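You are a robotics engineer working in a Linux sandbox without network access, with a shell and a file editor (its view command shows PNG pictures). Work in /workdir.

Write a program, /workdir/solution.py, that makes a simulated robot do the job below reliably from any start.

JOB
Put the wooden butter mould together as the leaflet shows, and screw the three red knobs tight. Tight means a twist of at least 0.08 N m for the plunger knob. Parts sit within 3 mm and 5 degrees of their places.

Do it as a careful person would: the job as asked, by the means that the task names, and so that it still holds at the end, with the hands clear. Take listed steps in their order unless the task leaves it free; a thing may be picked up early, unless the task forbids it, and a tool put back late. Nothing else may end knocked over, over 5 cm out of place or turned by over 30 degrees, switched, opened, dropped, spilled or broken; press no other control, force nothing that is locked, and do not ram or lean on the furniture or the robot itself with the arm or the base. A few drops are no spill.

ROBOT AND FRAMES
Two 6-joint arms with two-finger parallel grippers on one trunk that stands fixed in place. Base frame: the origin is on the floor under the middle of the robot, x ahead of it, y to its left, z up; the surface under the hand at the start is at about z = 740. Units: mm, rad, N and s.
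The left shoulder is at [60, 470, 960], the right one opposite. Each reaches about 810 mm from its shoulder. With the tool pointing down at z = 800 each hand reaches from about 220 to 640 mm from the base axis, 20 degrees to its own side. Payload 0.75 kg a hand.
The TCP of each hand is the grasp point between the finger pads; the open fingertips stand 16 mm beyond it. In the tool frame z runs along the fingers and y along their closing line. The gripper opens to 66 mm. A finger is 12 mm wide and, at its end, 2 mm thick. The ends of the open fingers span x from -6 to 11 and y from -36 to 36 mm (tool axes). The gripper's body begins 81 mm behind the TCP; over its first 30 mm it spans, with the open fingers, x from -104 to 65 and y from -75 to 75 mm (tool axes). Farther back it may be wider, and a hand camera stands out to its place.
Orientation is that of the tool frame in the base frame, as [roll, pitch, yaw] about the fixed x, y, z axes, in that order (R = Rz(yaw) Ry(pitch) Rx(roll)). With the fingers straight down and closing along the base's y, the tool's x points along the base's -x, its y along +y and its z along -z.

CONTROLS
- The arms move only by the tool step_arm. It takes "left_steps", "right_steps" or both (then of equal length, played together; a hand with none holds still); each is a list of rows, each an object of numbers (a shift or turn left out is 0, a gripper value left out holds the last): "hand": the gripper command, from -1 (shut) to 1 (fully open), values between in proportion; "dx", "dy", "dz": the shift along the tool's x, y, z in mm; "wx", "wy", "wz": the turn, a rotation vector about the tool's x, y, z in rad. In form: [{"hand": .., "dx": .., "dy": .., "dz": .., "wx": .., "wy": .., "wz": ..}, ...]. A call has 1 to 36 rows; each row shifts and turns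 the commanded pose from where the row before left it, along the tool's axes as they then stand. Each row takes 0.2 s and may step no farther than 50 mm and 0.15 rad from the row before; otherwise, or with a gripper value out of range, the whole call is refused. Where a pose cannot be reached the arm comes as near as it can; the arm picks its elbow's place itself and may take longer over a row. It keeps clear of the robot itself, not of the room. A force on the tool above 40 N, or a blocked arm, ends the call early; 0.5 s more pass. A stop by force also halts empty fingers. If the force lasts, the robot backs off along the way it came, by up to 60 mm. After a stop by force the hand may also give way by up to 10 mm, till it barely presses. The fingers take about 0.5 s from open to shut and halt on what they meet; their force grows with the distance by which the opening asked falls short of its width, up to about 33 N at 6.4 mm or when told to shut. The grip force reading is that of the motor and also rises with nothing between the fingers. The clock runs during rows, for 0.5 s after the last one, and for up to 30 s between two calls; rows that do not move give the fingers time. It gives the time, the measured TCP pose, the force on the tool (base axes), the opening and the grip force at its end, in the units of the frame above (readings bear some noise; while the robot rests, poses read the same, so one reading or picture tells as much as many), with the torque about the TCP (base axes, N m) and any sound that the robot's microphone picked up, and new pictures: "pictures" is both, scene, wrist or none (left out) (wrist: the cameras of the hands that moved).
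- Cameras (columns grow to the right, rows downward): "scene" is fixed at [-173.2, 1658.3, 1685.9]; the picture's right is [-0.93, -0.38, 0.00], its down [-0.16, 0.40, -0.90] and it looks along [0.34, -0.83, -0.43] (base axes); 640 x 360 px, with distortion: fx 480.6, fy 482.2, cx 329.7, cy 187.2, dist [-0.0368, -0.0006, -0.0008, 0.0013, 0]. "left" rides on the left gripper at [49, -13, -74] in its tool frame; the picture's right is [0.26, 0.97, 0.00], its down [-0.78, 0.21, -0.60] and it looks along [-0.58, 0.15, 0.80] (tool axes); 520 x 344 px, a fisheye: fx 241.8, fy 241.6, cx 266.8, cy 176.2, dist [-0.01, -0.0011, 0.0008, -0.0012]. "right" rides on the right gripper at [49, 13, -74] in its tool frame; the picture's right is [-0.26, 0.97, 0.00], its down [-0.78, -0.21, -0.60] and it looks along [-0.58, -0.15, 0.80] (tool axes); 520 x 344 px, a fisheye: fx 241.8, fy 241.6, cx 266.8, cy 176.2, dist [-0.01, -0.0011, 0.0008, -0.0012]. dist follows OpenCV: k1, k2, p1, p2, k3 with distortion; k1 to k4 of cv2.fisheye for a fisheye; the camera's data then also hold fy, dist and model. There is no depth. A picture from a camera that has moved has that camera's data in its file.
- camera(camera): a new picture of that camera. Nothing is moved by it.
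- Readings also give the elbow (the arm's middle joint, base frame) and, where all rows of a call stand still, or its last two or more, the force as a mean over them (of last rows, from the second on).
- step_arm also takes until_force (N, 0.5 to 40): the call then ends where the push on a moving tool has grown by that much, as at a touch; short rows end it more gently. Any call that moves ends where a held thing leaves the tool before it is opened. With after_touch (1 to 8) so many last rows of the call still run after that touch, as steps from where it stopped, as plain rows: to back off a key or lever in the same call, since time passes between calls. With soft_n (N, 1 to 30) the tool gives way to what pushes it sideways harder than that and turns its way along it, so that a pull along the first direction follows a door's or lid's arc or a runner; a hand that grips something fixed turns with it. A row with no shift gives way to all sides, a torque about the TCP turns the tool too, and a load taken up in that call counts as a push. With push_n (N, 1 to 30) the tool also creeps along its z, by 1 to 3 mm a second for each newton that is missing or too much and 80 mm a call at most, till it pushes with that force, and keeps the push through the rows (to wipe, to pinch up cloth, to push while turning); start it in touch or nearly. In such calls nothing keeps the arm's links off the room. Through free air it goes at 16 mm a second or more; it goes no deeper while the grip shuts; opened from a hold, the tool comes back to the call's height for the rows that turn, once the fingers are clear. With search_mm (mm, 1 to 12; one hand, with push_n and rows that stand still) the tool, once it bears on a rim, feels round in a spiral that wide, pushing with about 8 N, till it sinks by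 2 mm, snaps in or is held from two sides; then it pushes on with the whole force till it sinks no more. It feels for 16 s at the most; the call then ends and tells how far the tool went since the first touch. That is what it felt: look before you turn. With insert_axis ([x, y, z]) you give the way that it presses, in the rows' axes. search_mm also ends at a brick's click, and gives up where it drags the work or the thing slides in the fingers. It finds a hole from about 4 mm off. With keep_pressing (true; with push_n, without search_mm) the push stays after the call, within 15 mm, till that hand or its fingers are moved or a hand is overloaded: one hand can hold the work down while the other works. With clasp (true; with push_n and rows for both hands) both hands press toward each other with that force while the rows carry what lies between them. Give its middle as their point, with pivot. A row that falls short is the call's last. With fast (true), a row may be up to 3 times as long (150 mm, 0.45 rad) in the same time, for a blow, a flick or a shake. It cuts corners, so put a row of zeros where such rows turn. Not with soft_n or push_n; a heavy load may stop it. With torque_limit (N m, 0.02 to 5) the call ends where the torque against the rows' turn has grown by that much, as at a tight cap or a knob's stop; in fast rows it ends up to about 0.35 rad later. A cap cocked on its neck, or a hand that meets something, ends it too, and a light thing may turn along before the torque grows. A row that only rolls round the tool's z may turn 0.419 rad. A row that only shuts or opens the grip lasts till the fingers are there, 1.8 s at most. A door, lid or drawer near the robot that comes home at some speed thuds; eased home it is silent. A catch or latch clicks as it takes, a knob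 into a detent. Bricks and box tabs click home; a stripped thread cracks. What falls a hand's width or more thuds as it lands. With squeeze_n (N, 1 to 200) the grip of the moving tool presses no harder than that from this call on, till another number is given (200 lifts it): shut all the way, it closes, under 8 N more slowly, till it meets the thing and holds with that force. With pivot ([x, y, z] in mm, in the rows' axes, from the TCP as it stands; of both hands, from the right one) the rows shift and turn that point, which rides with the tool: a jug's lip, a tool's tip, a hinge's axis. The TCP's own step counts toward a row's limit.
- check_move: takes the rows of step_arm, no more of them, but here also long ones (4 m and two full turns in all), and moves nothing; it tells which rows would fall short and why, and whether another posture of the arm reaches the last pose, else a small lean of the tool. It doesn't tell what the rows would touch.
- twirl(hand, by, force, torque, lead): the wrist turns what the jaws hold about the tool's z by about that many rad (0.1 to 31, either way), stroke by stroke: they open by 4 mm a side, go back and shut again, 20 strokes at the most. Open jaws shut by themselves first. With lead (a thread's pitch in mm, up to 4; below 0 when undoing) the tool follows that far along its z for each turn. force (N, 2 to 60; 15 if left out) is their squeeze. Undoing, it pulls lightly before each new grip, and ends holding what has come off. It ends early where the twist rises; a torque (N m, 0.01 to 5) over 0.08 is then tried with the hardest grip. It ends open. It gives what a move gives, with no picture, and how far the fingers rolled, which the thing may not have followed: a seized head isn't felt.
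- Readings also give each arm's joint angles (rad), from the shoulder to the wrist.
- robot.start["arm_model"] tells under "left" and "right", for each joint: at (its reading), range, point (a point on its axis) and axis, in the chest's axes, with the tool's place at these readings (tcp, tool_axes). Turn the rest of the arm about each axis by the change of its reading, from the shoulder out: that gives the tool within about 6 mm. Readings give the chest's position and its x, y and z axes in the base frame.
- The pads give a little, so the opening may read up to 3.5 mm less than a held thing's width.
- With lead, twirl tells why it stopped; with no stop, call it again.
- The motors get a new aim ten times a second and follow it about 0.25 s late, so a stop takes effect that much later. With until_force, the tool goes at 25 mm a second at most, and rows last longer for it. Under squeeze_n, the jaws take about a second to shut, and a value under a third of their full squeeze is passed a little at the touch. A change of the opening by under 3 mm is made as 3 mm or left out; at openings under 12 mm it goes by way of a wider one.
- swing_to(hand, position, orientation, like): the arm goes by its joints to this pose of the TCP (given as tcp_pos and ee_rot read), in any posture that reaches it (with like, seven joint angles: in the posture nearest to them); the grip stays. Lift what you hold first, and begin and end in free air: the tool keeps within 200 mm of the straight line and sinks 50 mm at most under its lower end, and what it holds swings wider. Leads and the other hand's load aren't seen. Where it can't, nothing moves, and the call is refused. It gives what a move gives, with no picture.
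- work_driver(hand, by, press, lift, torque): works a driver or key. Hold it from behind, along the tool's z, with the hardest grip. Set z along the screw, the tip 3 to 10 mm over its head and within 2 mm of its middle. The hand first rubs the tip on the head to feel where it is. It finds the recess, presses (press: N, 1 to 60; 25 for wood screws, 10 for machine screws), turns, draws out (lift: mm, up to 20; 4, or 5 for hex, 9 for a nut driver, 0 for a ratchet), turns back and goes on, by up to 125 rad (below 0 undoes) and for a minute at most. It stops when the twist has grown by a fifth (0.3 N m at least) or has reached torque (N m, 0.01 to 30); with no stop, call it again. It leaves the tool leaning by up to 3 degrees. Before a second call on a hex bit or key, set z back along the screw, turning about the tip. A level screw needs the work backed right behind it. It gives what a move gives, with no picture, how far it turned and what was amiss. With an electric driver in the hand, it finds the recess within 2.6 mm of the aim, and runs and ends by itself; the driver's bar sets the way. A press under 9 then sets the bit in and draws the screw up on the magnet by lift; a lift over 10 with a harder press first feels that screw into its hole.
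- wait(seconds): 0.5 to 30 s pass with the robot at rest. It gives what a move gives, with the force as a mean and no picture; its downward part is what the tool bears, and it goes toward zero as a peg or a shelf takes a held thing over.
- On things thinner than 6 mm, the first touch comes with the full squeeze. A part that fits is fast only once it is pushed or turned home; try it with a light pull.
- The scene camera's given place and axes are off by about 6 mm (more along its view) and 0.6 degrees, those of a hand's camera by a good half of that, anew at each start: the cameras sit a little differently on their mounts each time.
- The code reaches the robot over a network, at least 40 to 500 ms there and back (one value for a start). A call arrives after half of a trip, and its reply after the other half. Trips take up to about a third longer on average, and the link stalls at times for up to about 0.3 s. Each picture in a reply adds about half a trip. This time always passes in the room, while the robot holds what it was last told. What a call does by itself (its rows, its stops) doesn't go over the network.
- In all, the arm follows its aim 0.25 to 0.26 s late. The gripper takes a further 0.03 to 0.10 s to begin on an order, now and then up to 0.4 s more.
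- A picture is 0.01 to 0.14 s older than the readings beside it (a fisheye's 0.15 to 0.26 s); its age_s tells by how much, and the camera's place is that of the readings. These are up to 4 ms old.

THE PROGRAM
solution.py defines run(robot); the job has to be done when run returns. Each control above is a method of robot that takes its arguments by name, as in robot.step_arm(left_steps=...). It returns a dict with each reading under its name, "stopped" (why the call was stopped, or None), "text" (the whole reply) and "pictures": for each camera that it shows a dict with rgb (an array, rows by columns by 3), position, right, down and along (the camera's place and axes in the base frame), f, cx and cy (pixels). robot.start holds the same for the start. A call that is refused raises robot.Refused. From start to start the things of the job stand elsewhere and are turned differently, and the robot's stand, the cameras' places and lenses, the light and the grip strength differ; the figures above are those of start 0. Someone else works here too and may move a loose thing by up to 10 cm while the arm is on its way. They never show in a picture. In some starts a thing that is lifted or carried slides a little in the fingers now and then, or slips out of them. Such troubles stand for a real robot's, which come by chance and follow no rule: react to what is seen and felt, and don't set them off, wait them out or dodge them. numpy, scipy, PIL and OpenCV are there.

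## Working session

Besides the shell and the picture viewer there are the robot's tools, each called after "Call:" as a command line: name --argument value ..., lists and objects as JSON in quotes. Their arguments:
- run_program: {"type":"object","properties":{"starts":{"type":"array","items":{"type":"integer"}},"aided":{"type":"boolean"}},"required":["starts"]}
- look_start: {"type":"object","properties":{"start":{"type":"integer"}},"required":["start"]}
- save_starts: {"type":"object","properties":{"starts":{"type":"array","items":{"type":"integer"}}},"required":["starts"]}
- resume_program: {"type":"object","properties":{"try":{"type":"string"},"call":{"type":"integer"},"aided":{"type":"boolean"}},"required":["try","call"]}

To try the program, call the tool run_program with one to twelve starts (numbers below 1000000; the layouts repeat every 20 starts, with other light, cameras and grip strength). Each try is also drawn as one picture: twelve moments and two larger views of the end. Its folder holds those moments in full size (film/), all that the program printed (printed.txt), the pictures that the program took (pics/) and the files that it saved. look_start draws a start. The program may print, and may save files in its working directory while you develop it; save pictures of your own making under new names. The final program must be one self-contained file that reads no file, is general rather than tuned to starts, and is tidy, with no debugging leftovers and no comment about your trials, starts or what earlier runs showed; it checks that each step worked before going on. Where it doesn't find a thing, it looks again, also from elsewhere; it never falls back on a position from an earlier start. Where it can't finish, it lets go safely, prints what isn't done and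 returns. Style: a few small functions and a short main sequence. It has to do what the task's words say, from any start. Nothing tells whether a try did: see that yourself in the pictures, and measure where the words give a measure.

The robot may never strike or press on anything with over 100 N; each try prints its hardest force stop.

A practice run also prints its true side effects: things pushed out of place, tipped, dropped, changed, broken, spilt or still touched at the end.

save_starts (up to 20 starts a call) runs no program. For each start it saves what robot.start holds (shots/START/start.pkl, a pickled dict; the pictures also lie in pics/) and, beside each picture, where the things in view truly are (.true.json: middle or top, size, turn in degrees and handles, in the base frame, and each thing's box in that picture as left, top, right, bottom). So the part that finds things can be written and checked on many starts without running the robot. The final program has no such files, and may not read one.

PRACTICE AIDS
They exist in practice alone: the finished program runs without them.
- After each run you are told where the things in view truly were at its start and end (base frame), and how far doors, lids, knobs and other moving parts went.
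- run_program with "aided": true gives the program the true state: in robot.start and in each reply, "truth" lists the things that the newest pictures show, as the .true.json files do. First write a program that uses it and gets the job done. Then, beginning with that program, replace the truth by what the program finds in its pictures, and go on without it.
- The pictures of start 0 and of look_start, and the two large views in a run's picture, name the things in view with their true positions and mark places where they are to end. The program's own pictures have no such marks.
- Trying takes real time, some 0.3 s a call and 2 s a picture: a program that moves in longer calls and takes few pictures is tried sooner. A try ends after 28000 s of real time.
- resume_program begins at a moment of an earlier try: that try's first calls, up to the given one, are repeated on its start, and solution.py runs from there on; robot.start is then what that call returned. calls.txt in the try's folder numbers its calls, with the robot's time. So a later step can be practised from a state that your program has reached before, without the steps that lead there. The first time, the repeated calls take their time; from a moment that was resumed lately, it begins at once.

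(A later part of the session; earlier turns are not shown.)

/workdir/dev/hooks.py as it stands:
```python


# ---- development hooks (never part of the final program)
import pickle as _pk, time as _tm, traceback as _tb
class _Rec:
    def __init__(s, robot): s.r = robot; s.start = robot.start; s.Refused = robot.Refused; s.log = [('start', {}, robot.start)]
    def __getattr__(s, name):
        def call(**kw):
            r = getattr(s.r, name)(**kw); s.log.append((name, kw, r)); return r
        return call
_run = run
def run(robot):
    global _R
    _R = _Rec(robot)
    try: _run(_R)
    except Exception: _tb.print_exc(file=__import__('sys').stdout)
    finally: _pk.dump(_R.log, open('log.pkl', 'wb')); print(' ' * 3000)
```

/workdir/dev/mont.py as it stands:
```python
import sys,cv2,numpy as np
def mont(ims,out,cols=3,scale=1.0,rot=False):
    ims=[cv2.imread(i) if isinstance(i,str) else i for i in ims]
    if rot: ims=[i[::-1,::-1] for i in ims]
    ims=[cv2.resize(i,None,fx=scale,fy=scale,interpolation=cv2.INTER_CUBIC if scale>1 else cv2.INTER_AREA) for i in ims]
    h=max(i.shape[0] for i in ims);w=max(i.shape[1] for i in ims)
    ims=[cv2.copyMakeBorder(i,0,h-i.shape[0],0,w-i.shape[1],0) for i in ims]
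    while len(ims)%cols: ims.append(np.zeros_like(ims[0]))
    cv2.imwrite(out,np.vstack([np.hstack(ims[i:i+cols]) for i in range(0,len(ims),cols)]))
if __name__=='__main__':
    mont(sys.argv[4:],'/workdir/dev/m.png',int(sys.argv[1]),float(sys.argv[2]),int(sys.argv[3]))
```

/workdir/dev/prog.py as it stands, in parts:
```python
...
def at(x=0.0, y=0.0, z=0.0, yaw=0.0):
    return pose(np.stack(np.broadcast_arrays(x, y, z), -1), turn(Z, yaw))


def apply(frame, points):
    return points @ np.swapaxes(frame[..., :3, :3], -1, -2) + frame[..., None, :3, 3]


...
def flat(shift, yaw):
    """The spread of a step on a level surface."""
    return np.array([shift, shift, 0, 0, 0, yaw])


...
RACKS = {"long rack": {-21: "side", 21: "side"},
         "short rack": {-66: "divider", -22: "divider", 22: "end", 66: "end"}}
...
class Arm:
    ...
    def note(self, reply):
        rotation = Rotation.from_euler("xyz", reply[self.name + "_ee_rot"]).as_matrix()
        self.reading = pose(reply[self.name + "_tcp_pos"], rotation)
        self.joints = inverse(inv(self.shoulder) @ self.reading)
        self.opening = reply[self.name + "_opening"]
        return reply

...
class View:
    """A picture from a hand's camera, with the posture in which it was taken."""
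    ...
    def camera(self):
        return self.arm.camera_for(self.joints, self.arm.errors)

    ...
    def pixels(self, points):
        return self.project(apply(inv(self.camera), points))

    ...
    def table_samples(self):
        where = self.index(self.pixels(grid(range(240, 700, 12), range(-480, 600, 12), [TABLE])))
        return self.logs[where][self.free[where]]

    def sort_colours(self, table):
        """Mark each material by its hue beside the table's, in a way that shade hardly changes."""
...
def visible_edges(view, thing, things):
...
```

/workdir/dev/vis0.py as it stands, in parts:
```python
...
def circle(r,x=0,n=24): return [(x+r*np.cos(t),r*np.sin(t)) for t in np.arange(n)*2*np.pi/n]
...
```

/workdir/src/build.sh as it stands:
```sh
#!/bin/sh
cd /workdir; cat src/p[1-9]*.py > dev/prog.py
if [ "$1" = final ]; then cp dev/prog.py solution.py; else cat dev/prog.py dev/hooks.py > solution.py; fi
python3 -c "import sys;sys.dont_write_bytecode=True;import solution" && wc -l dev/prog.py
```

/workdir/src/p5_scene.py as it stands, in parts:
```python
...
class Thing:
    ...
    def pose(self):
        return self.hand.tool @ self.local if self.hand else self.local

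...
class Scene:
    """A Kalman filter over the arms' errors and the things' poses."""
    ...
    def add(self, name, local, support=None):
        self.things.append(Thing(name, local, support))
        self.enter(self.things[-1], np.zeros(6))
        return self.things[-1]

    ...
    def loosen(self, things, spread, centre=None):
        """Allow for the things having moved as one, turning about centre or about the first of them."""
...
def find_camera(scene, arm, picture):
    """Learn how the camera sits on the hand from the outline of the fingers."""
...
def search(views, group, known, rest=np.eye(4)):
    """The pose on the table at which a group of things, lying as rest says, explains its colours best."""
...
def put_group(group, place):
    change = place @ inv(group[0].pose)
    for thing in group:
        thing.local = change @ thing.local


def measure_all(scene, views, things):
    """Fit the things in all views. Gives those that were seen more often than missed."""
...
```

Call:
run_program --starts '[0,2,3,4,5,6,8,10,11,12]' --aided true

```text
start 0: the program ran to its end; ended at 79 s after 37 calls; force stops 0; side effects: none; picture: runs/010_start0/film.png
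truly, at the start (base frame, mm): mould base middle [441.0, 52.0, 751.0], turned -115.0 degrees; mould side middle [506.0, 407.0, 776.0], turned -92.0 degrees; mould side middle [548.0, 406.0, 776.0], turned -92.0 degrees; mould divider middle [454.0, -195.0, 772.0], turned -90.0 degrees; mould divider middle [498.0, -195.0, 772.0], turned -90.0 degrees; mould end middle [542.0, -195.0, 788.0], turned -90.0 degrees; mould end middle [586.0, -195.0, 788.0], turned -90.0 degrees; butter plunger middle [776.0, 238.0, 785.0], turned 130.0 degrees; butter plunger middle [744.0, 402.0, 785.0], turned 43.0 degrees; butter plunger middle [265.0, 278.0, 785.0], turned 157.0 degrees; mould yoke middle [636.0, 101.0, 746.0], turned 80.0 degrees; plunger knob middle [325.0, -223.0, 753.0], turned 53.0 degrees; plunger knob middle [404.0, -339.0, 753.0], turned 37.0 degrees; plunger knob middle [654.0, -72.0, 753.0], turned 169.0 degrees; short draining rack middle [520.0, -195.0, 750.0], turned -90.0 degrees
truly, at the end (base frame, mm): mould base middle [441.0, 52.0, 751.0], turned -115.0 degrees; mould side middle [506.0, 407.0, 776.0], turned -92.0 degrees; mould side middle [548.0, 406.0, 776.0], turned -92.0 degrees; mould divider middle [454.0, -195.0, 772.0], turned -90.0 degrees; mould divider middle [498.0, -195.0, 772.0], turned -90.0 degrees; mould end middle [542.0, -195.0, 788.0], turned -90.0 degrees; mould end middle [586.0, -195.0, 788.0], turned -90.0 degrees; butter plunger middle [776.0, 238.0, 785.0], turned 130.0 degrees; butter plunger middle [744.0, 402.0, 785.0], turned 43.0 degrees; butter plunger middle [265.0, 278.0, 785.0], turned 157.0 degrees; mould yoke middle [636.0, 101.0, 746.0], turned 80.0 degrees; plunger knob middle [325.0, -223.0, 753.0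], turned 53.0 degrees; plunger knob middle [404.0, -339.0, 753.0], turned 37.0 degrees; plunger knob middle [654.0, -72.0, 753.0], turned 169.0 degrees; long draining rack middle [527.0, 406.0, 750.0], turned -92.0 degrees

start 2: the program ran to its end; ended at 84 s after 37 calls; force stops 0; side effects: none; picture: runs/010_start2/film.png
truly, at the start (base frame, mm): mould base middle [509.0, 20.0, 751.0], turned 179.0 degrees; mould side middle [481.0, 299.0, 776.0], turned -84.0 degrees; mould side middle [522.0, 303.0, 776.0], turned -84.0 degrees; mould divider middle [364.0, -269.0, 772.0], turned -104.0 degrees; mould divider middle [406.0, -280.0, 772.0], turned -104.0 degrees; mould end middle [449.0, -291.0, 788.0], turned -104.0 degrees; mould end middle [492.0, -302.0, 788.0], turned -104.0 degrees; butter plunger middle [697.0, 281.0, 785.0], turned -21.0 degrees; butter plunger middle [300.0, 218.0, 785.0], turned -53.0 degrees; butter plunger middle [412.0, -137.0, 785.0], turned -68.0 degrees; mould yoke middle [684.0, -328.0, 746.0], turned 86.0 degrees; plunger knob middle [295.0, -361.0, 753.0], turned 101.0 degrees; plunger knob middle [647.0, -142.0, 753.0], turned -31.0 degrees; plunger knob middle [575.0, -386.0, 753.0], turned 171.0 degrees; short draining rack middle [428.0, -286.0, 750.0], turned -104.0 degrees; long draining rack middle [502.0, 301.0, 750.0], turned -84.0 degrees
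truly, at the end (base frame, mm): mould base middle [509.0, 20.0, 751.0], turned 179.0 degrees; mould side middle [481.0, 299.0, 776.0], turned -84.0 degrees; mould side middle [522.0, 303.0, 776.0], turned -84.0 degrees; mould divider middle [364.0, -269.0, 772.0], turned -104.0 degrees; mould divider middle [406.0, -280.0, 772.0], turned -104.0 degrees; mould end middle [449.0, -291.0, 788.0], turned -104.0 degrees; mould end middle [492.0, -302.0, 788.0], turned -104.0 degrees; butter plunger middle [697.0, 281.0, 785.0], turned -21.0 degrees; butter plunger middle [300.0, 218.0, 785.0], turned -53.0 degrees; butter plunger middle [412.0, -137.0, 785.0], turned -68.0 degrees; mould yoke middle [684.0, -328.0, 746.0], turned 86.0 degrees; plunger knob middle [295.0, -361.0, 753.0], turned 101.0 degrees; plunger knob middle [575.0, -386.0, 753.0], turned 171.0 degrees; short draining rack middle [428.0, -286.0, 750.0], turned -104.0 degrees; long draining rack middle [502.0, 301.0, 750.0], turned -84.0 degrees

start 3: the program ran to its end; ended at 94 s after 37 calls; force stops 0; side effects: none; picture: runs/010_start3/film.png
truly, at the start (base frame, mm): mould base middle [465.0, 175.0, 751.0], turned 29.0 degrees; mould side middle [481.0, 504.0, 776.0], turned -90.0 degrees; mould side middle [523.0, 504.0, 776.0], turned -90.0 degrees; mould divider middle [477.0, -98.0, 772.0], turned -76.0 degrees; mould divider middle [520.0, -87.0, 772.0], turned -76.0 degrees; mould end middle [562.0, -77.0, 788.0], turned -76.0 degrees; mould end middle [605.0, -66.0, 788.0], turned -76.0 degrees; butter plunger middle [751.0, 548.0, 785.0], turned 29.0 degrees; butter plunger middle [631.0, 593.0, 785.0], turned -83.0 degrees; butter plunger middle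 [286.0, 385.0, 785.0], turned 136.0 degrees; mould yoke middle [670.0, 292.0, 746.0], turned -87.0 degrees; plunger knob middle [466.0, -262.0, 753.0], turned -127.0 degrees; plunger knob middle [621.0, -265.0, 753.0], turned -59.0 degrees; plunger knob middle [698.0, 120.0, 753.0], turned 101.0 degrees; long draining rack middle [502.0, 504.0, 750.0], turned -90.0 degrees; short draining rack middle [541.0, -82.0, 750.0], turned -76.0 degrees
truly, at the end (base frame, mm): mould base middle [465.0, 175.0, 751.0], turned 29.0 degrees; mould side middle [481.0, 504.0, 776.0], turned -90.0 degrees; mould side middle [523.0, 504.0, 776.0], turned -90.0 degrees; mould divider middle [477.0, -98.0, 772.0], turned -76.0 degrees; mould divider middle [520.0, -87.0, 772.0], turned -76.0 degrees; mould end middle [562.0, -77.0, 788.0], turned -76.0 degrees; mould end middle [605.0, -66.0, 788.0], turned -76.0 degrees; butter plunger middle [751.0, 548.0, 785.0], turned 29.0 degrees; butter plunger middle [631.0, 593.0, 785.0], turned -83.0 degrees; butter plunger middle [286.0, 385.0, 785.0], turned 136.0 degrees; mould yoke middle [670.0, 292.0, 746.0], turned -87.0 degrees; plunger knob middle [466.0, -262.0, 753.0], turned -127.0 degrees; plunger knob middle [621.0, -265.0, 753.0], turned -59.0 degrees; plunger knob middle [698.0, 120.0, 753.0], turned 101.0 degrees; long draining rack middle [502.0, 504.0, 750.0], turned -90.0 degrees

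start 4: the program ran to its end; ended at 74 s after 37 calls; force stops 0; side effects: none; picture: runs/010_start4/film.png
truly, at the start (base frame, mm): mould base middle [404.0, 17.0, 751.0], turned -15.0 degrees; mould side middle [450.0, 398.0, 776.0], turned -90.0 degrees; mould side middle [492.0, 398.0, 776.0], turned -90.0 degrees; mould divider middle [329.0, -217.0, 772.0], turned -86.0 degrees; mould divider middle [373.0, -214.0, 772.0], turned -86.0 degrees; mould end middle [417.0, -211.0, 788.0], turned -86.0 degrees; mould end middle [461.0, -208.0, 788.0], turned -86.0 degrees; butter plunger middle [595.0, 565.0, 785.0], turned -72.0 degrees; butter plunger middle [645.0, -24.0, 785.0], turned -17.0 degrees; butter plunger middle [760.0, 430.0, 785.0], turned 135.0 degrees; mould yoke middle [480.0, 205.0, 746.0], turned 10.0 degrees; plunger knob middle [552.0, -355.0, 753.0], turned -15.0 degrees; plunger knob middle [656.0, -321.0, 753.0], turned 113.0 degrees; plunger knob middle [565.0, -162.0, 753.0], turned 39.0 degrees; short draining rack middle [395.0, -213.0, 750.0], turned -86.0 degrees; long draining rack middle [471.0, 398.0, 750.0], turned -90.0 degrees
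truly, at the end (base frame, mm): mould base middle [404.0, 17.0, 751.0], turned -15.0 degrees; mould side middle [450.0, 398.0, 776.0], turned -90.0 degrees; mould side middle [492.0, 398.0, 776.0], turned -90.0 degrees; mould divider middle [329.0, -217.0, 772.0], turned -86.0 degrees; mould divider middle [373.0, -214.0, 772.0], turned -86.0 degrees; mould end middle [417.0, -211.0, 788.0], turned -86.0 degrees; mould end middle [461.0, -208.0, 788.0], turned -86.0 degrees; butter plunger middle [595.0, 565.0, 785.0], turned -72.0 degrees; butter plunger middle [645.0, -24.0, 785.0], turned -17.0 degrees; butter plunger middle [760.0, 430.0, 785.0], turned 135.0 degrees; mould yoke middle [480.0, 205.0, 746.0], turned 10.0 degrees; plunger knob middle [656.0, -321.0, 753.0], turned 113.0 degrees; plunger knob middle [565.0, -162.0, 753.0], turned 39.0 degrees; long draining rack middle [471.0, 398.0, 750.0], turned -90.0 degrees; short draining rack middle [395.0, -213.0, 750.0], turned -86.0 degrees

start 5: the program ran to its end; ended at 78 s after 37 calls; force stops 0; side effects: none; picture: runs/010_start5/film.png
truly, at the start (base frame, mm): mould base middle [446.0, 96.0, 751.0], turned 170.0 degrees; mould side middle [544.0, 376.0, 776.0], turned -91.0 degrees; mould side middle [586.0, 375.0, 776.0], turned -91.0 degrees; mould divider middle [435.0, -189.0, 772.0], turned -66.0 degrees; mould divider middle [475.0, -171.0, 772.0], turned -66.0 degrees; mould end middle [515.0, -153.0, 788.0], turned -66.0 degrees; mould end middle [555.0, -135.0, 788.0], turned -66.0 degrees; butter plunger middle [708.0, 459.0, 785.0], turned -14.0 degrees; butter plunger middle [351.0, 325.0, 785.0], turned 66.0 degrees; butter plunger middle [441.0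, 241.0, 785.0], turned 79.0 degrees; mould yoke middle [655.0, -109.0, 746.0], turned -84.0 degrees; plunger knob middle [519.0, -333.0, 753.0], turned 67.0 degrees; plunger knob middle [582.0, -379.0, 753.0], turned 177.0 degrees; plunger knob middle [450.0, -293.0, 753.0], turned 106.0 degrees; short draining rack middle [495.0, -162.0, 750.0], turned -66.0 degrees; long draining rack middle [565.0, 375.0, 750.0], turned -91.0 degrees
truly, at the end (base frame, mm): mould base middle [446.0, 96.0, 751.0], turned 170.0 degrees; mould side middle [544.0, 376.0, 776.0], turned -91.0 degrees; mould side middle [586.0, 375.0, 776.0], turned -91.0 degrees; mould divider middle [435.0, -189.0, 772.0], turned -66.0 degrees; mould divider middle [475.0, -171.0, 772.0], turned -66.0 degrees; mould end middle [515.0, -153.0, 788.0], turned -66.0 degrees; mould end middle [555.0, -135.0, 788.0], turned -66.0 degrees; butter plunger middle [708.0, 459.0, 785.0], turned -14.0 degrees; butter plunger middle [351.0, 325.0, 785.0], turned 66.0 degrees; mould yoke middle [655.0, -109.0, 746.0], turned -84.0 degrees; plunger knob middle [519.0, -333.0, 753.0], turned 67.0 degrees; plunger knob middle [582.0, -379.0, 753.0], turned 177.0 degrees; plunger knob middle [450.0, -293.0, 753.0], turned 106.0 degrees; long draining rack middle [565.0, 375.0, 750.0], turned -91.0 degrees

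start 6: the program ran to its end; ended at 77 s after 37 calls; force stops 0; side effects: none; picture: runs/010_start6/film.png
truly, at the start (base frame, mm): mould base middle [464.0, -67.0, 751.0], turned 8.0 degrees; mould side middle [392.0, 277.0, 776.0], turned -88.0 degrees; mould side middle [434.0, 279.0, 776.0], turned -88.0 degrees; mould divider middle [315.0, -267.0, 772.0], turned -78.0 degrees; mould divider middle [358.0, -258.0, 772.0], turned -78.0 degrees; mould end middle [402.0, -249.0, 788.0], turned -78.0 degrees; mould end middle [445.0, -240.0, 788.0], turned -78.0 degrees; butter plunger middle [611.0, 184.0, 785.0], turned 123.0 degrees; butter plunger middle [598.0, 496.0, 785.0], turned -150.0 degrees; butter plunger middle [507.0, 120.0, 785.0], turned -130.0 degrees; mould yoke middle [654.0, -75.0, 746.0], turned 91.0 degrees; plunger knob middle [394.0, -475.0, 753.0], turned 177.0 degrees; plunger knob middle [573.0, -255.0, 753.0], turned -59.0 degrees; plunger knob middle [618.0, -387.0, 753.0], turned 56.0 degrees; short draining rack middle [380.0, -253.0, 750.0], turned -78.0 degrees; long draining rack middle [413.0, 278.0, 750.0], turned -88.0 degrees
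truly, at the end (base frame, mm): mould base middle [464.0, -67.0, 751.0], turned 8.0 degrees; mould side middle [392.0, 277.0, 776.0], turned -88.0 degrees; mould side middle [434.0, 279.0, 776.0], turned -88.0 degrees; mould divider middle [315.0, -267.0, 772.0], turned -78.0 degrees; mould divider middle [358.0, -258.0, 772.0], turned -78.0 degrees; mould end middle [402.0, -249.0, 788.0], turned -78.0 degrees; mould end middle [445.0, -240.0, 788.0], turned -78.0 degrees; butter plunger middle [611.0, 184.0, 785.0], turned 123.0 degrees; butter plunger middle [598.0, 496.0, 785.0], turned -150.0 degrees; butter plunger middle [507.0, 120.0, 785.0], turned -130.0 degrees; mould yoke middle [654.0, -75.0, 746.0], turned 91.0 degrees; plunger knob middle [394.0, -475.0, 753.0], turned 177.0 degrees; plunger knob middle [573.0, -255.0, 753.0], turned -59.0 degrees; plunger knob middle [618.0, -387.0, 753.0], turned 56.0 degrees; long draining rack middle [413.0, 278.0, 750.0], turned -88.0 degrees; short draining rack middle [380.0, -253.0, 750.0], turned -78.0 degrees

start 8: the program ran to its end; ended at 76 s after 37 calls; force stops 0; side effects: none; picture: runs/010_start8/film.png
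truly, at the start (base frame, mm): mould base middle [406.0, 96.0, 751.0], turned 88.0 degrees; mould side middle [442.0, 445.0, 776.0], turned -87.0 degrees; mould side middle [484.0, 447.0, 776.0], turned -87.0 degrees; mould divider middle [479.0, -181.0, 772.0], turned -100.0 degrees; mould divider middle [523.0, -189.0, 772.0], turned -100.0 degrees; mould end middle [566.0, -196.0, 788.0], turned -100.0 degrees; mould end middle [610.0, -204.0, 788.0], turned -100.0 degrees; butter plunger middle [697.0, 384.0, 785.0], turned -13.0 degrees; butter plunger middle [280.0, 176.0, 785.0], turned -8.0 degrees; butter plunger middle [625.0, 272.0, 785.0], turned 68.0 degrees; mould yoke middle [521.0, 53.0, 746.0], turned -89.0 degrees; plunger knob middle [392.0, -112.0, 753.0], turned -27.0 degrees; plunger knob middle [553.0, -406.0, 753.0], turned -151.0 degrees; plunger knob middle [605.0, 10.0, 753.0], turned -40.0 degrees; short draining rack middle [544.0, -192.0, 750.0], turned -100.0 degrees
truly, at the end (base frame, mm): mould base middle [406.0, 96.0, 751.0], turned 88.0 degrees; mould side middle [442.0, 445.0, 776.0], turned -87.0 degrees; mould side middle [484.0, 447.0, 776.0], turned -87.0 degrees; mould divider middle [479.0, -181.0, 772.0], turned -100.0 degrees; mould divider middle [523.0, -189.0, 772.0], turned -100.0 degrees; mould end middle [566.0, -196.0, 788.0], turned -100.0 degrees; mould end middle [610.0, -204.0, 788.0], turned -100.0 degrees; butter plunger middle [697.0, 384.0, 785.0], turned -13.0 degrees; butter plunger middle [280.0, 176.0, 785.0], turned -8.0 degrees; butter plunger middle [625.0, 272.0, 785.0], turned 68.0 degrees; mould yoke middle [521.0, 53.0, 746.0], turned -89.0 degrees; plunger knob middle [392.0, -112.0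, 753.0], turned -27.0 degrees; plunger knob middle [553.0, -406.0, 753.0], turned -151.0 degrees; plunger knob middle [605.0, 10.0, 753.0], turned -40.0 degrees; long draining rack middle [463.0, 446.0, 750.0], turned -87.0 degrees

start 10: the program ran to its end; ended at 76 s after 37 calls; force stops 0; side effects: none; picture: runs/010_start10/film.png
truly, at the start (base frame, mm): mould base middle [445.0, -33.0, 751.0], turned 94.0 degrees; mould side middle [501.0, 281.0, 776.0], turned -94.0 degrees; mould side middle [543.0, 278.0, 776.0], turned -94.0 degrees; mould divider middle [462.0, -322.0, 772.0], turned -102.0 degrees; mould divider middle [505.0, -331.0, 772.0], turned -102.0 degrees; mould end middle [548.0, -340.0, 788.0], turned -102.0 degrees; mould end middle [591.0, -350.0, 788.0], turned -102.0 degrees; butter plunger middle [685.0, 105.0, 785.0], turned -72.0 degrees; butter plunger middle [377.0, 200.0, 785.0], turned -142.0 degrees; butter plunger middle [731.0, 375.0, 785.0], turned -111.0 degrees; mould yoke middle [596.0, -88.0, 746.0], turned 70.0 degrees; plunger knob middle [420.0, -501.0, 753.0], turned -85.0 degrees; plunger knob middle [395.0, -288.0, 753.0], turned 96.0 degrees; plunger knob middle [734.0, -384.0, 753.0], turned 88.0 degrees; short draining rack middle [527.0, -336.0, 750.0], turned -102.0 degrees; long draining rack middle [522.0, 280.0, 750.0], turned -94.0 degrees
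truly, at the end (base frame, mm): mould base middle [445.0, -33.0, 751.0], turned 94.0 degrees; mould side middle [501.0, 281.0, 776.0], turned -94.0 degrees; mould side middle [543.0, 278.0, 776.0], turned -94.0 degrees; mould divider middle [462.0, -322.0, 772.0], turned -102.0 degrees; mould divider middle [505.0, -331.0, 772.0], turned -102.0 degrees; mould end middle [548.0, -340.0, 788.0], turned -102.0 degrees; mould end middle [591.0, -350.0, 788.0], turned -102.0 degrees; butter plunger middle [685.0, 105.0, 785.0], turned -72.0 degrees; butter plunger middle [377.0, 200.0, 785.0], turned -142.0 degrees; butter plunger middle [731.0, 375.0, 785.0], turned -111.0 degrees; mould yoke middle [596.0, -88.0, 746.0], turned 70.0 degrees; plunger knob middle [420.0, -501.0, 753.0], turned -85.0 degrees; plunger knob middle [395.0, -288.0, 753.0], turned 96.0 degrees; plunger knob middle [734.0, -384.0, 753.0], turned 88.0 degrees; short draining rack middle [527.0, -336.0, 750.0], turned -102.0 degrees; long draining rack middle [522.0, 280.0, 750.0], turned -94.0 degrees

start 11: the program ran to its end; ended at 75 s after 37 calls; force stops 0; side effects: none; picture: runs/010_start11/film.png
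truly, at the start (base frame, mm): mould base middle [399.0, -85.0, 751.0], turned -170.0 degrees; mould side middle [459.0, 260.0, 776.0], turned -90.0 degrees; mould side middle [501.0, 260.0, 776.0], turned -90.0 degrees; mould divider middle [484.0, -271.0, 772.0], turned -91.0 degrees; mould divider middle [528.0, -272.0, 772.0], turned -91.0 degrees; mould end middle [572.0, -273.0, 788.0], turned -91.0 degrees; mould end middle [616.0, -273.0, 788.0], turned -91.0 degrees; butter plunger middle [283.0, 70.0, 785.0], turned 1.0 degrees; butter plunger middle [612.0, 135.0, 785.0], turned -123.0 degrees; butter plunger middle [652.0, 303.0, 785.0], turned -55.0 degrees; mould yoke middle [602.0, -41.0, 746.0], turned -82.0 degrees; plunger knob middle [573.0, -408.0, 753.0], turned 166.0 degrees; plunger knob middle [369.0, -397.0, 753.0], turned -154.0 degrees; plunger knob middle [674.0, -293.0, 753.0], turned 128.0 degrees; short draining rack middle [550.0, -272.0, 750.0], turned -91.0 degrees; long draining rack middle [480.0, 260.0, 750.0], turned -90.0 degrees
truly, at the end (base frame, mm): mould base middle [399.0, -85.0, 751.0], turned -170.0 degrees; mould side middle [459.0, 260.0, 776.0], turned -90.0 degrees; mould side middle [501.0, 260.0, 776.0], turned -90.0 degrees; mould divider middle [484.0, -271.0, 772.0], turned -91.0 degrees; mould divider middle [528.0, -272.0, 772.0], turned -91.0 degrees; mould end middle [572.0, -273.0, 788.0], turned -91.0 degrees; mould end middle [616.0, -273.0, 788.0], turned -91.0 degrees; butter plunger middle [283.0, 70.0, 785.0], turned 1.0 degrees; butter plunger middle [612.0, 135.0, 785.0], turned -123.0 degrees; butter plunger middle [652.0, 303.0, 785.0], turned -55.0 degrees; mould yoke middle [602.0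, -41.0, 746.0], turned -82.0 degrees; plunger knob middle [573.0, -408.0, 753.0], turned 166.0 degrees; plunger knob middle [369.0, -397.0, 753.0], turned -154.0 degrees; plunger knob middle [674.0, -293.0, 753.0], turned 128.0 degrees; long draining rack middle [480.0, 260.0, 750.0], turned -90.0 degrees; short draining rack middle [550.0, -272.0, 750.0], turned -91.0 degrees

start 12: the program ran to its end; ended at 76 s after 37 calls; force stops 0; side effects: none; picture: runs/010_start12/film.png
truly, at the start (base frame, mm): mould base middle [514.0, 85.0, 751.0], turned -91.0 degrees; mould side middle [348.0, 298.0, 776.0], turned -95.0 degrees; mould side middle [390.0, 295.0, 776.0], turned -95.0 degrees; mould divider middle [472.0, -182.0, 772.0], turned -89.0 degrees; mould divider middle [516.0, -182.0, 772.0], turned -89.0 degrees; mould end middle [560.0, -181.0, 788.0], turned -89.0 degrees; mould end middle [604.0, -180.0, 788.0], turned -89.0 degrees; butter plunger middle [756.0, 421.0, 785.0], turned 6.0 degrees; butter plunger middle [641.0, 323.0, 785.0], turned 23.0 degrees; butter plunger middle [356.0, 72.0, 785.0], turned 39.0 degrees; mould yoke middle [655.0, 97.0, 746.0], turned -77.0 degrees; plunger knob middle [311.0, -274.0, 753.0], turned -69.0 degrees; plunger knob middle [569.0, -332.0, 753.0], turned -125.0 degrees; plunger knob middle [287.0, -85.0, 753.0], turned -111.0 degrees; long draining rack middle [369.0, 297.0, 750.0], turned -95.0 degrees; short draining rack middle [538.0, -181.0, 750.0], turned -89.0 degrees
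truly, at the end (base frame, mm): mould base middle [514.0, 85.0, 751.0], turned -91.0 degrees; mould side middle [348.0, 298.0, 776.0], turned -95.0 degrees; mould side middle [390.0, 295.0, 776.0], turned -95.0 degrees; mould divider middle [472.0, -182.0, 772.0], turned -89.0 degrees; mould divider middle [516.0, -182.0, 772.0], turned -89.0 degrees; mould end middle [560.0, -181.0, 788.0], turned -89.0 degrees; mould end middle [604.0, -180.0, 788.0], turned -89.0 degrees; butter plunger middle [756.0, 421.0, 785.0], turned 6.0 degrees; butter plunger middle [641.0, 323.0, 785.0], turned 23.0 degrees; butter plunger middle [356.0, 72.0, 785.0], turned 39.0 degrees; mould yoke middle [655.0, 97.0, 746.0], turned -77.0 degrees; plunger knob middle [311.0, -274.0, 753.0], turned -69.0 degrees; plunger knob middle [569.0, -332.0, 753.0], turned -125.0 degrees; plunger knob middle [287.0, -85.0, 753.0], turned -111.0 degrees; long draining rack middle [369.0, 297.0, 750.0], turned -95.0 degrees
```

```bash
cd /workdir/src; cat >> p5_scene.py <<'E'
def stock(scene):
    """Enter the things of the job, as groups that stand together, the larger of a colour first."""
    groups = [[scene.add("base", pose())]]
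    for name, plates in RACKS.items():
        rack = scene.add(name, pose())
        groups.append([rack] + [scene.add(kind, at(0, y, 8), rack) for y, kind in plates.items()])
    return groups + [[scene.add(name, pose())] for name in ["yoke"] + ["plunger"] * 3 + ["knob"] * 3]


def map_table(scene, views):
    """Calibrate the arms on the base, then find everything else. Gives the things that were not found."""
    for arm in scene.arms:
        scene.table_colour[arm] = np.median(np.vstack([view.table_samples() for view in views if view.arm is arm]), 0)
    for view in views:
        view.sort_colours(scene.table_colour[view.arm])
    found = []
    for group in stock(scene):
        put_group(group, search(views, group, found))
        scene.loosen(group, flat(6, 0.1) if found else flat(15, 0.1))
        for thing in group:
            scene.loosen([thing], flat(1, 0.01))
        nearest = sorted(views, key=lambda view: -len(visible_edges(view, group[0], [])))
        found += measure_all(scene, nearest, group)
    return [thing for thing in scene.things if thing not in found]


E
./build.sh; cd ../dev; cat > dv.py <<'E'
import os;os.environ['OMP_NUM_THREADS']=os.environ['OPENBLAS_NUM_THREADS']='1'
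import prog,pickle,sys,time,glob
from prog import *
from mont import mont
np.set_printoptions(precision=2,suppress=True,linewidth=170)
NAME={'mould base':'base','mould side':'side','mould divider':'divider','mould end':'end','butter plunger':'plunger','mould yoke':'yoke','plunger knob':'knob','long draining rack':'long rack','short draining rack':'short rack'}
def draw(view,things,s=2,use=None):
    im=cv2.resize(np.asarray(view.lens['rgb'])[...,::-1],None,fx=s,fy=s,interpolation=cv2.INTER_CUBIC)
    for t in use or things:
        for x,y in (view.pixels(apply(t.pose,visible_edges(view,t,things)[:,0]))+.5)*s-.5: cv2.circle(im,(int(x*8),int(y*8)),5,(255,255,0),-1,cv2.LINE_AA,3)
    return im
def err(t,truth):
    c=[u for u in truth if NAME.get(u['name'])==t.name]
    if not c:return np.full(3,np.nan)
    u=min(c,key=lambda u:norm(u['centre'][:2]-t.pose[:2,3]));p=360/t.shape.symmetry
    return np.r_[t.pose[:2,3]-u['centre'][:2],0 if t.name=='knob' else (np.degrees(np.arctan2(t.pose[1,0],t.pose[0,0]))-u['yaw']+p/2)%p-p/2]
E
cat > s1.py <<'E'
from dv import *
Q=[];_c=prog.credible;_m=Scene.measure
def cred(*a): Q[-1]+=list(a);return _c(*a)
def meas(s,v,t):
    Q.append([t.name,norm(t.pose[:3,3]-v.camera[:3,3]),v.k]);r=_m(s,v,t)
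    if r is None:Q.pop()
    else:Q[-1].append(r)
    return r
prog.credible=cred;Scene.measure=meas
def load(d):
    L=pickle.load(open(d+'/log.pkl','rb'))
    class R: start=L[0][2]
    s=Scene(R);views=[];tr=[]
    for arm in s.arms: assert find_camera(s,arm,R.start['pictures'][arm.name])
    for n,kw,r in L[1:]:
        if kw.get('pictures') and len(views)<16:
            arm=s.arms['right_steps' in kw];arm.note(r);views.append(View(arm,r['pictures'][arm.name]));views[-1].k=len(views)-1;tr+=r.get('truth',[])
    return s,views,tr
if __name__=='__main__':
  for d in sys.argv[1:]:
    s,views,tr=load(d);t0=time.time();n0=len(Q);miss=map_table(s,views)
    E=np.array([err(t,tr) for t in s.things])
    print(d,round(time.time()-t0),'missing',[t.name for t in miss],'med',np.median(E,0),'bad',[(t.name,e) for t,e in zip(s.things,E) if not abs(e-np.median(E,0)).max()<3.5],'fits',len(Q)-n0,sum(q[-1] for q in Q[n0:]))
  for n in NAME.values():
    A=np.array([q[1:] for q in Q if q[0]==n],float);print(n,len(A),A[:,-1].mean().round(2),*np.percentile(A[:,2:5],[5,25,50,95],axis=0).T)
  mont([draw(v,s.things,1) for v in views],'m.png',4,.95,True)
E
python3 s1.py ../runs/010_start{0,2,3,4,5} & python3 s1.py ../runs/010_start{6,8,10,11,12}; wait
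```

```text
782 dev/prog.pyTraceback (most recent call last):
  File "/workdir/dev/s1.py", line 21, in <module>
    s,views,tr=load(d);t0=time.time();n0=len(Q);miss=map_table(s,views)
               ~~~~^^^
  File "/workdir/dev/s1.py", line 14, in load
    for arm in s.arms: assert find_camera(s,arm,R.start['pictures'][arm.name])
                              ~~~~~~~~~~~^^^^^^^^^^^^^^^^^^^^^^^^^^^^^^^^^^^^^
  File "/workdir/dev/prog.py", line 660, in find_camera
    return scene.measure(view, fingers)
           ~~~~~~~~~~~~~^^^^^^^^^^^^^^^
  File "/workdir/dev/s1.py", line 5, in meas
    Q.append([t.name,norm(t.pose[:3,3]-v.camera[:3,3]),v.k]);r=_m(s,v,t)
                                                       ^^^
AttributeError: 'View' object has no attribute 'k'
Traceback (most recent call last):
  File "/workdir/dev/s1.py", line 21, in <module>
    s,views,tr=load(d);t0=time.time();n0=len(Q);miss=map_table(s,views)
               ~~~~^^^
  File "/workdir/dev/s1.py", line 14, in load
    for arm in s.arms: assert find_camera(s,arm,R.start['pictures'][arm.name])
                              ~~~~~~~~~~~^^^^^^^^^^^^^^^^^^^^^^^^^^^^^^^^^^^^^
  File "/workdir/dev/prog.py", line 660, in find_camera
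    return scene.measure(view, fingers)
           ~~~~~~~~~~~~~^^^^^^^^^^^^^^^
  File "/workdir/dev/s1.py", line 5, in meas
    Q.append([t.name,norm(t.pose[:3,3]-v.camera[:3,3]),v.k]);r=_m(s,v,t)
                                                       ^^^
AttributeError: 'View' object has no attribute 'k'
```

```bash
cd /workdir/dev; sed -i 's/^prog.credible=cred/View.k=-1;prog.credible=cred/' s1.py; python3 s1.py ../runs/010_start{0,2,3,4,5} 2>&1 | tail -15 & python3 s1.py ../runs/010_start{6,8,10,11,12} 2>&1 | tail -15; wait
```

```text
../runs/010_start6 10 missing ['side'] med [ 0.03 -1.11 -0.34] bad [('long rack', array([27.98,  0.85, -0.24])), ('side', array([-10.02,   0.32,  -0.49])), ('side', array([29.66,  0.9 , -0.4 ])), ('plunger', array([-109.44,   71.36,  -42.44]))] fits 95 84
../runs/010_start8 12 missing [] med [ 4.42 -2.11  0.11] bad [('plunger', array([ 3.98, -2.03, 17.7 ]))] fits 91 91
../runs/010_start10 10 missing [] med [-4.01 -4.98 -0.44] bad [('plunger', array([ -0.36,  -5.96, -24.11]))] fits 93 93
../runs/010_start11 12 missing [] med [-4.09  3.72  0.54] bad [('long rack', array([-8.84,  3.85,  0.56])), ('side', array([-8.47,  3.88,  0.51])), ('side', array([-8.41,  4.21,  0.55])), ('plunger', array([-7.75,  6.17,  1.15]))] fits 93 93
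../runs/010_start12 12 missing [] med [0.59 4.71 0.83] bad [('long rack', array([13.26,  2.45,  2.8 ])), ('side', array([5.32, 3.73, 1.31])), ('side', array([5.57, 4.  , 1.61])), ('plunger', array([-3.36,  2.92,  1.49])), ('plunger', array([-6.38,  7.65,  1.06])), ('plunger', array([-7.56,  9.22,  0.02])), ('knob', array([-0.79,  1.  ,  0.  ]))] fits 91 90
base 44 1.0 [0.68 0.71 0.72 0.75] [0.96 0.97 0.99 1.  ] [0.5  1.46 3.04 6.86]
side 70 0.86 [0.34 0.44 0.68 0.73] [0.11 0.76 0.99 1.  ] [ 0.04  0.15  0.49 14.97]
divider 60 1.0 [0.66 0.71 0.73 0.75] [0.83 0.98 1.   1.  ] [0.01 0.05 0.21 0.8 ]
end 53 1.0 [0.63 0.69 0.7  0.72] [0.75 0.84 0.92 1.  ] [0.01 0.07 0.13 1.11]
plunger 65 0.97 [0.37 0.6  0.64 0.71] [0.57 0.69 0.73 0.98] [0.04 0.37 0.65 6.78]
yoke 30 1.0 [0.7  0.71 0.73 0.75] [0.85 0.89 0.95 0.99] [0.05 0.19 0.36 0.99]
knob 66 1.0 [0.71 0.73 0.74 0.75] [0.74 0.89 0.97 1.  ] [0.01 0.03 0.09 0.38]
long rack 38 1.0 [0.38 0.46 0.62 0.7 ] [0.92 0.98 1.   1.  ] [0.12 0.39 1.22 7.91]
short rack 37 1.0 [0.59 0.62 0.66 0.72] [0.95 1.   1.   1.  ] [0.06 0.37 0.69 2.65]
../runs/010_start0 12 missing [] med [2.09 0.68 0.48] bad [] fits 82 82
../runs/010_start2 11 missing [] med [-1.14 -4.14 -0.48] bad [('long rack', array([11.81, -2.68,  0.11])), ('side', array([13.78, -1.54,  0.36])), ('side', array([13.59, -2.41,  0.29]))] fits 98 94
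../runs/010_start3 9 missing [] med [-2.66  2.49  0.3 ] bad [] fits 82 82
../runs/010_start4 10 missing [] med [-4.16 -6.42 -0.69] bad [('long rack', array([ 1.05, -6.27, -1.01])), ('side', array([ 1.05, -6.68, -1.01])), ('side', array([ 1.08, -5.76, -1.04])), ('yoke', array([-0.55, -5.6 , -0.29])), ('plunger', array([ 3.02, -9.42, -1.72])), ('plunger', array([ 4.13, -6.93, -0.12]))] fits 98 98
../runs/010_start5 15 missing [] med [-0.64 -3.42 -0.35] bad [('long rack', array([14.09, -3.28, -0.64])), ('side', array([ 5.77, -3.87, -1.32])), ('side', array([ 6.14, -3.44, -1.37]))] fits 92 88
base 42 1.0 [0.67 0.7  0.72 0.74] [0.95 0.98 0.99 1.  ] [0.64 1.54 2.49 9.96]
side 65 0.89 [0.39 0.48 0.66 0.72] [0.54 0.94 1.   1.  ] [ 0.09  0.25  0.46 21.4 ]
divider 61 1.0 [0.65 0.69 0.72 0.75] [0.88 0.99 1.   1.  ] [0.02 0.05 0.16 0.76]
end 58 1.0 [0.64 0.67 0.69 0.72] [0.79 0.88 0.92 0.99] [0.01 0.09 0.16 0.7 ]
plunger 52 1.0 [0.55 0.63 0.65 0.7 ] [0.63 0.69 0.71 1.  ] [ 0.07  0.26  0.73 10.52]
yoke 29 1.0 [0.69 0.7  0.72 0.74] [0.84 0.9  0.92 1.  ] [0.09 0.23 0.4  0.89]
knob 72 1.0 [0.71 0.73 0.73 0.74] [0.76 0.87 0.97 1.  ] [0.01 0.03 0.09 0.53]
long rack 34 0.97 [0.38 0.48 0.59 0.72] [0.94 0.98 0.99 1.  ] [ 0.25  0.48  1.23 11.82]
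short rack 39 1.0 [0.57 0.63 0.66 0.71] [0.96 0.99 1.   1.  ] [0.15 0.41 0.83 2.58]
```

```bash
cd /workdir/dev; cat > s2.py <<'E'
from s1 import *
s,views,tr=load(sys.argv[1]);map_table(s,views);ks=eval(sys.argv[2])
def cl(v):
    im=np.zeros((344,520,3),np.uint8)+np.uint8(v.free*60)[...,None]
    for k,c in dict(pale=(0,255,255),dark=(255,80,80),russet=(0,120,255),red=(255,0,255),white=(200,200,200)).items(): im[v.colours[k]&v.free]=c
    return im
mont([draw(views[k],s.things,1) for k in ks]+[cl(views[k]) for k in ks[:4]],'m.png',4,.92,True)
E
python3 s2.py ../runs/010_start6 "[2,7,5,6,0,1,3,4]"
```

```text
(no output)
```

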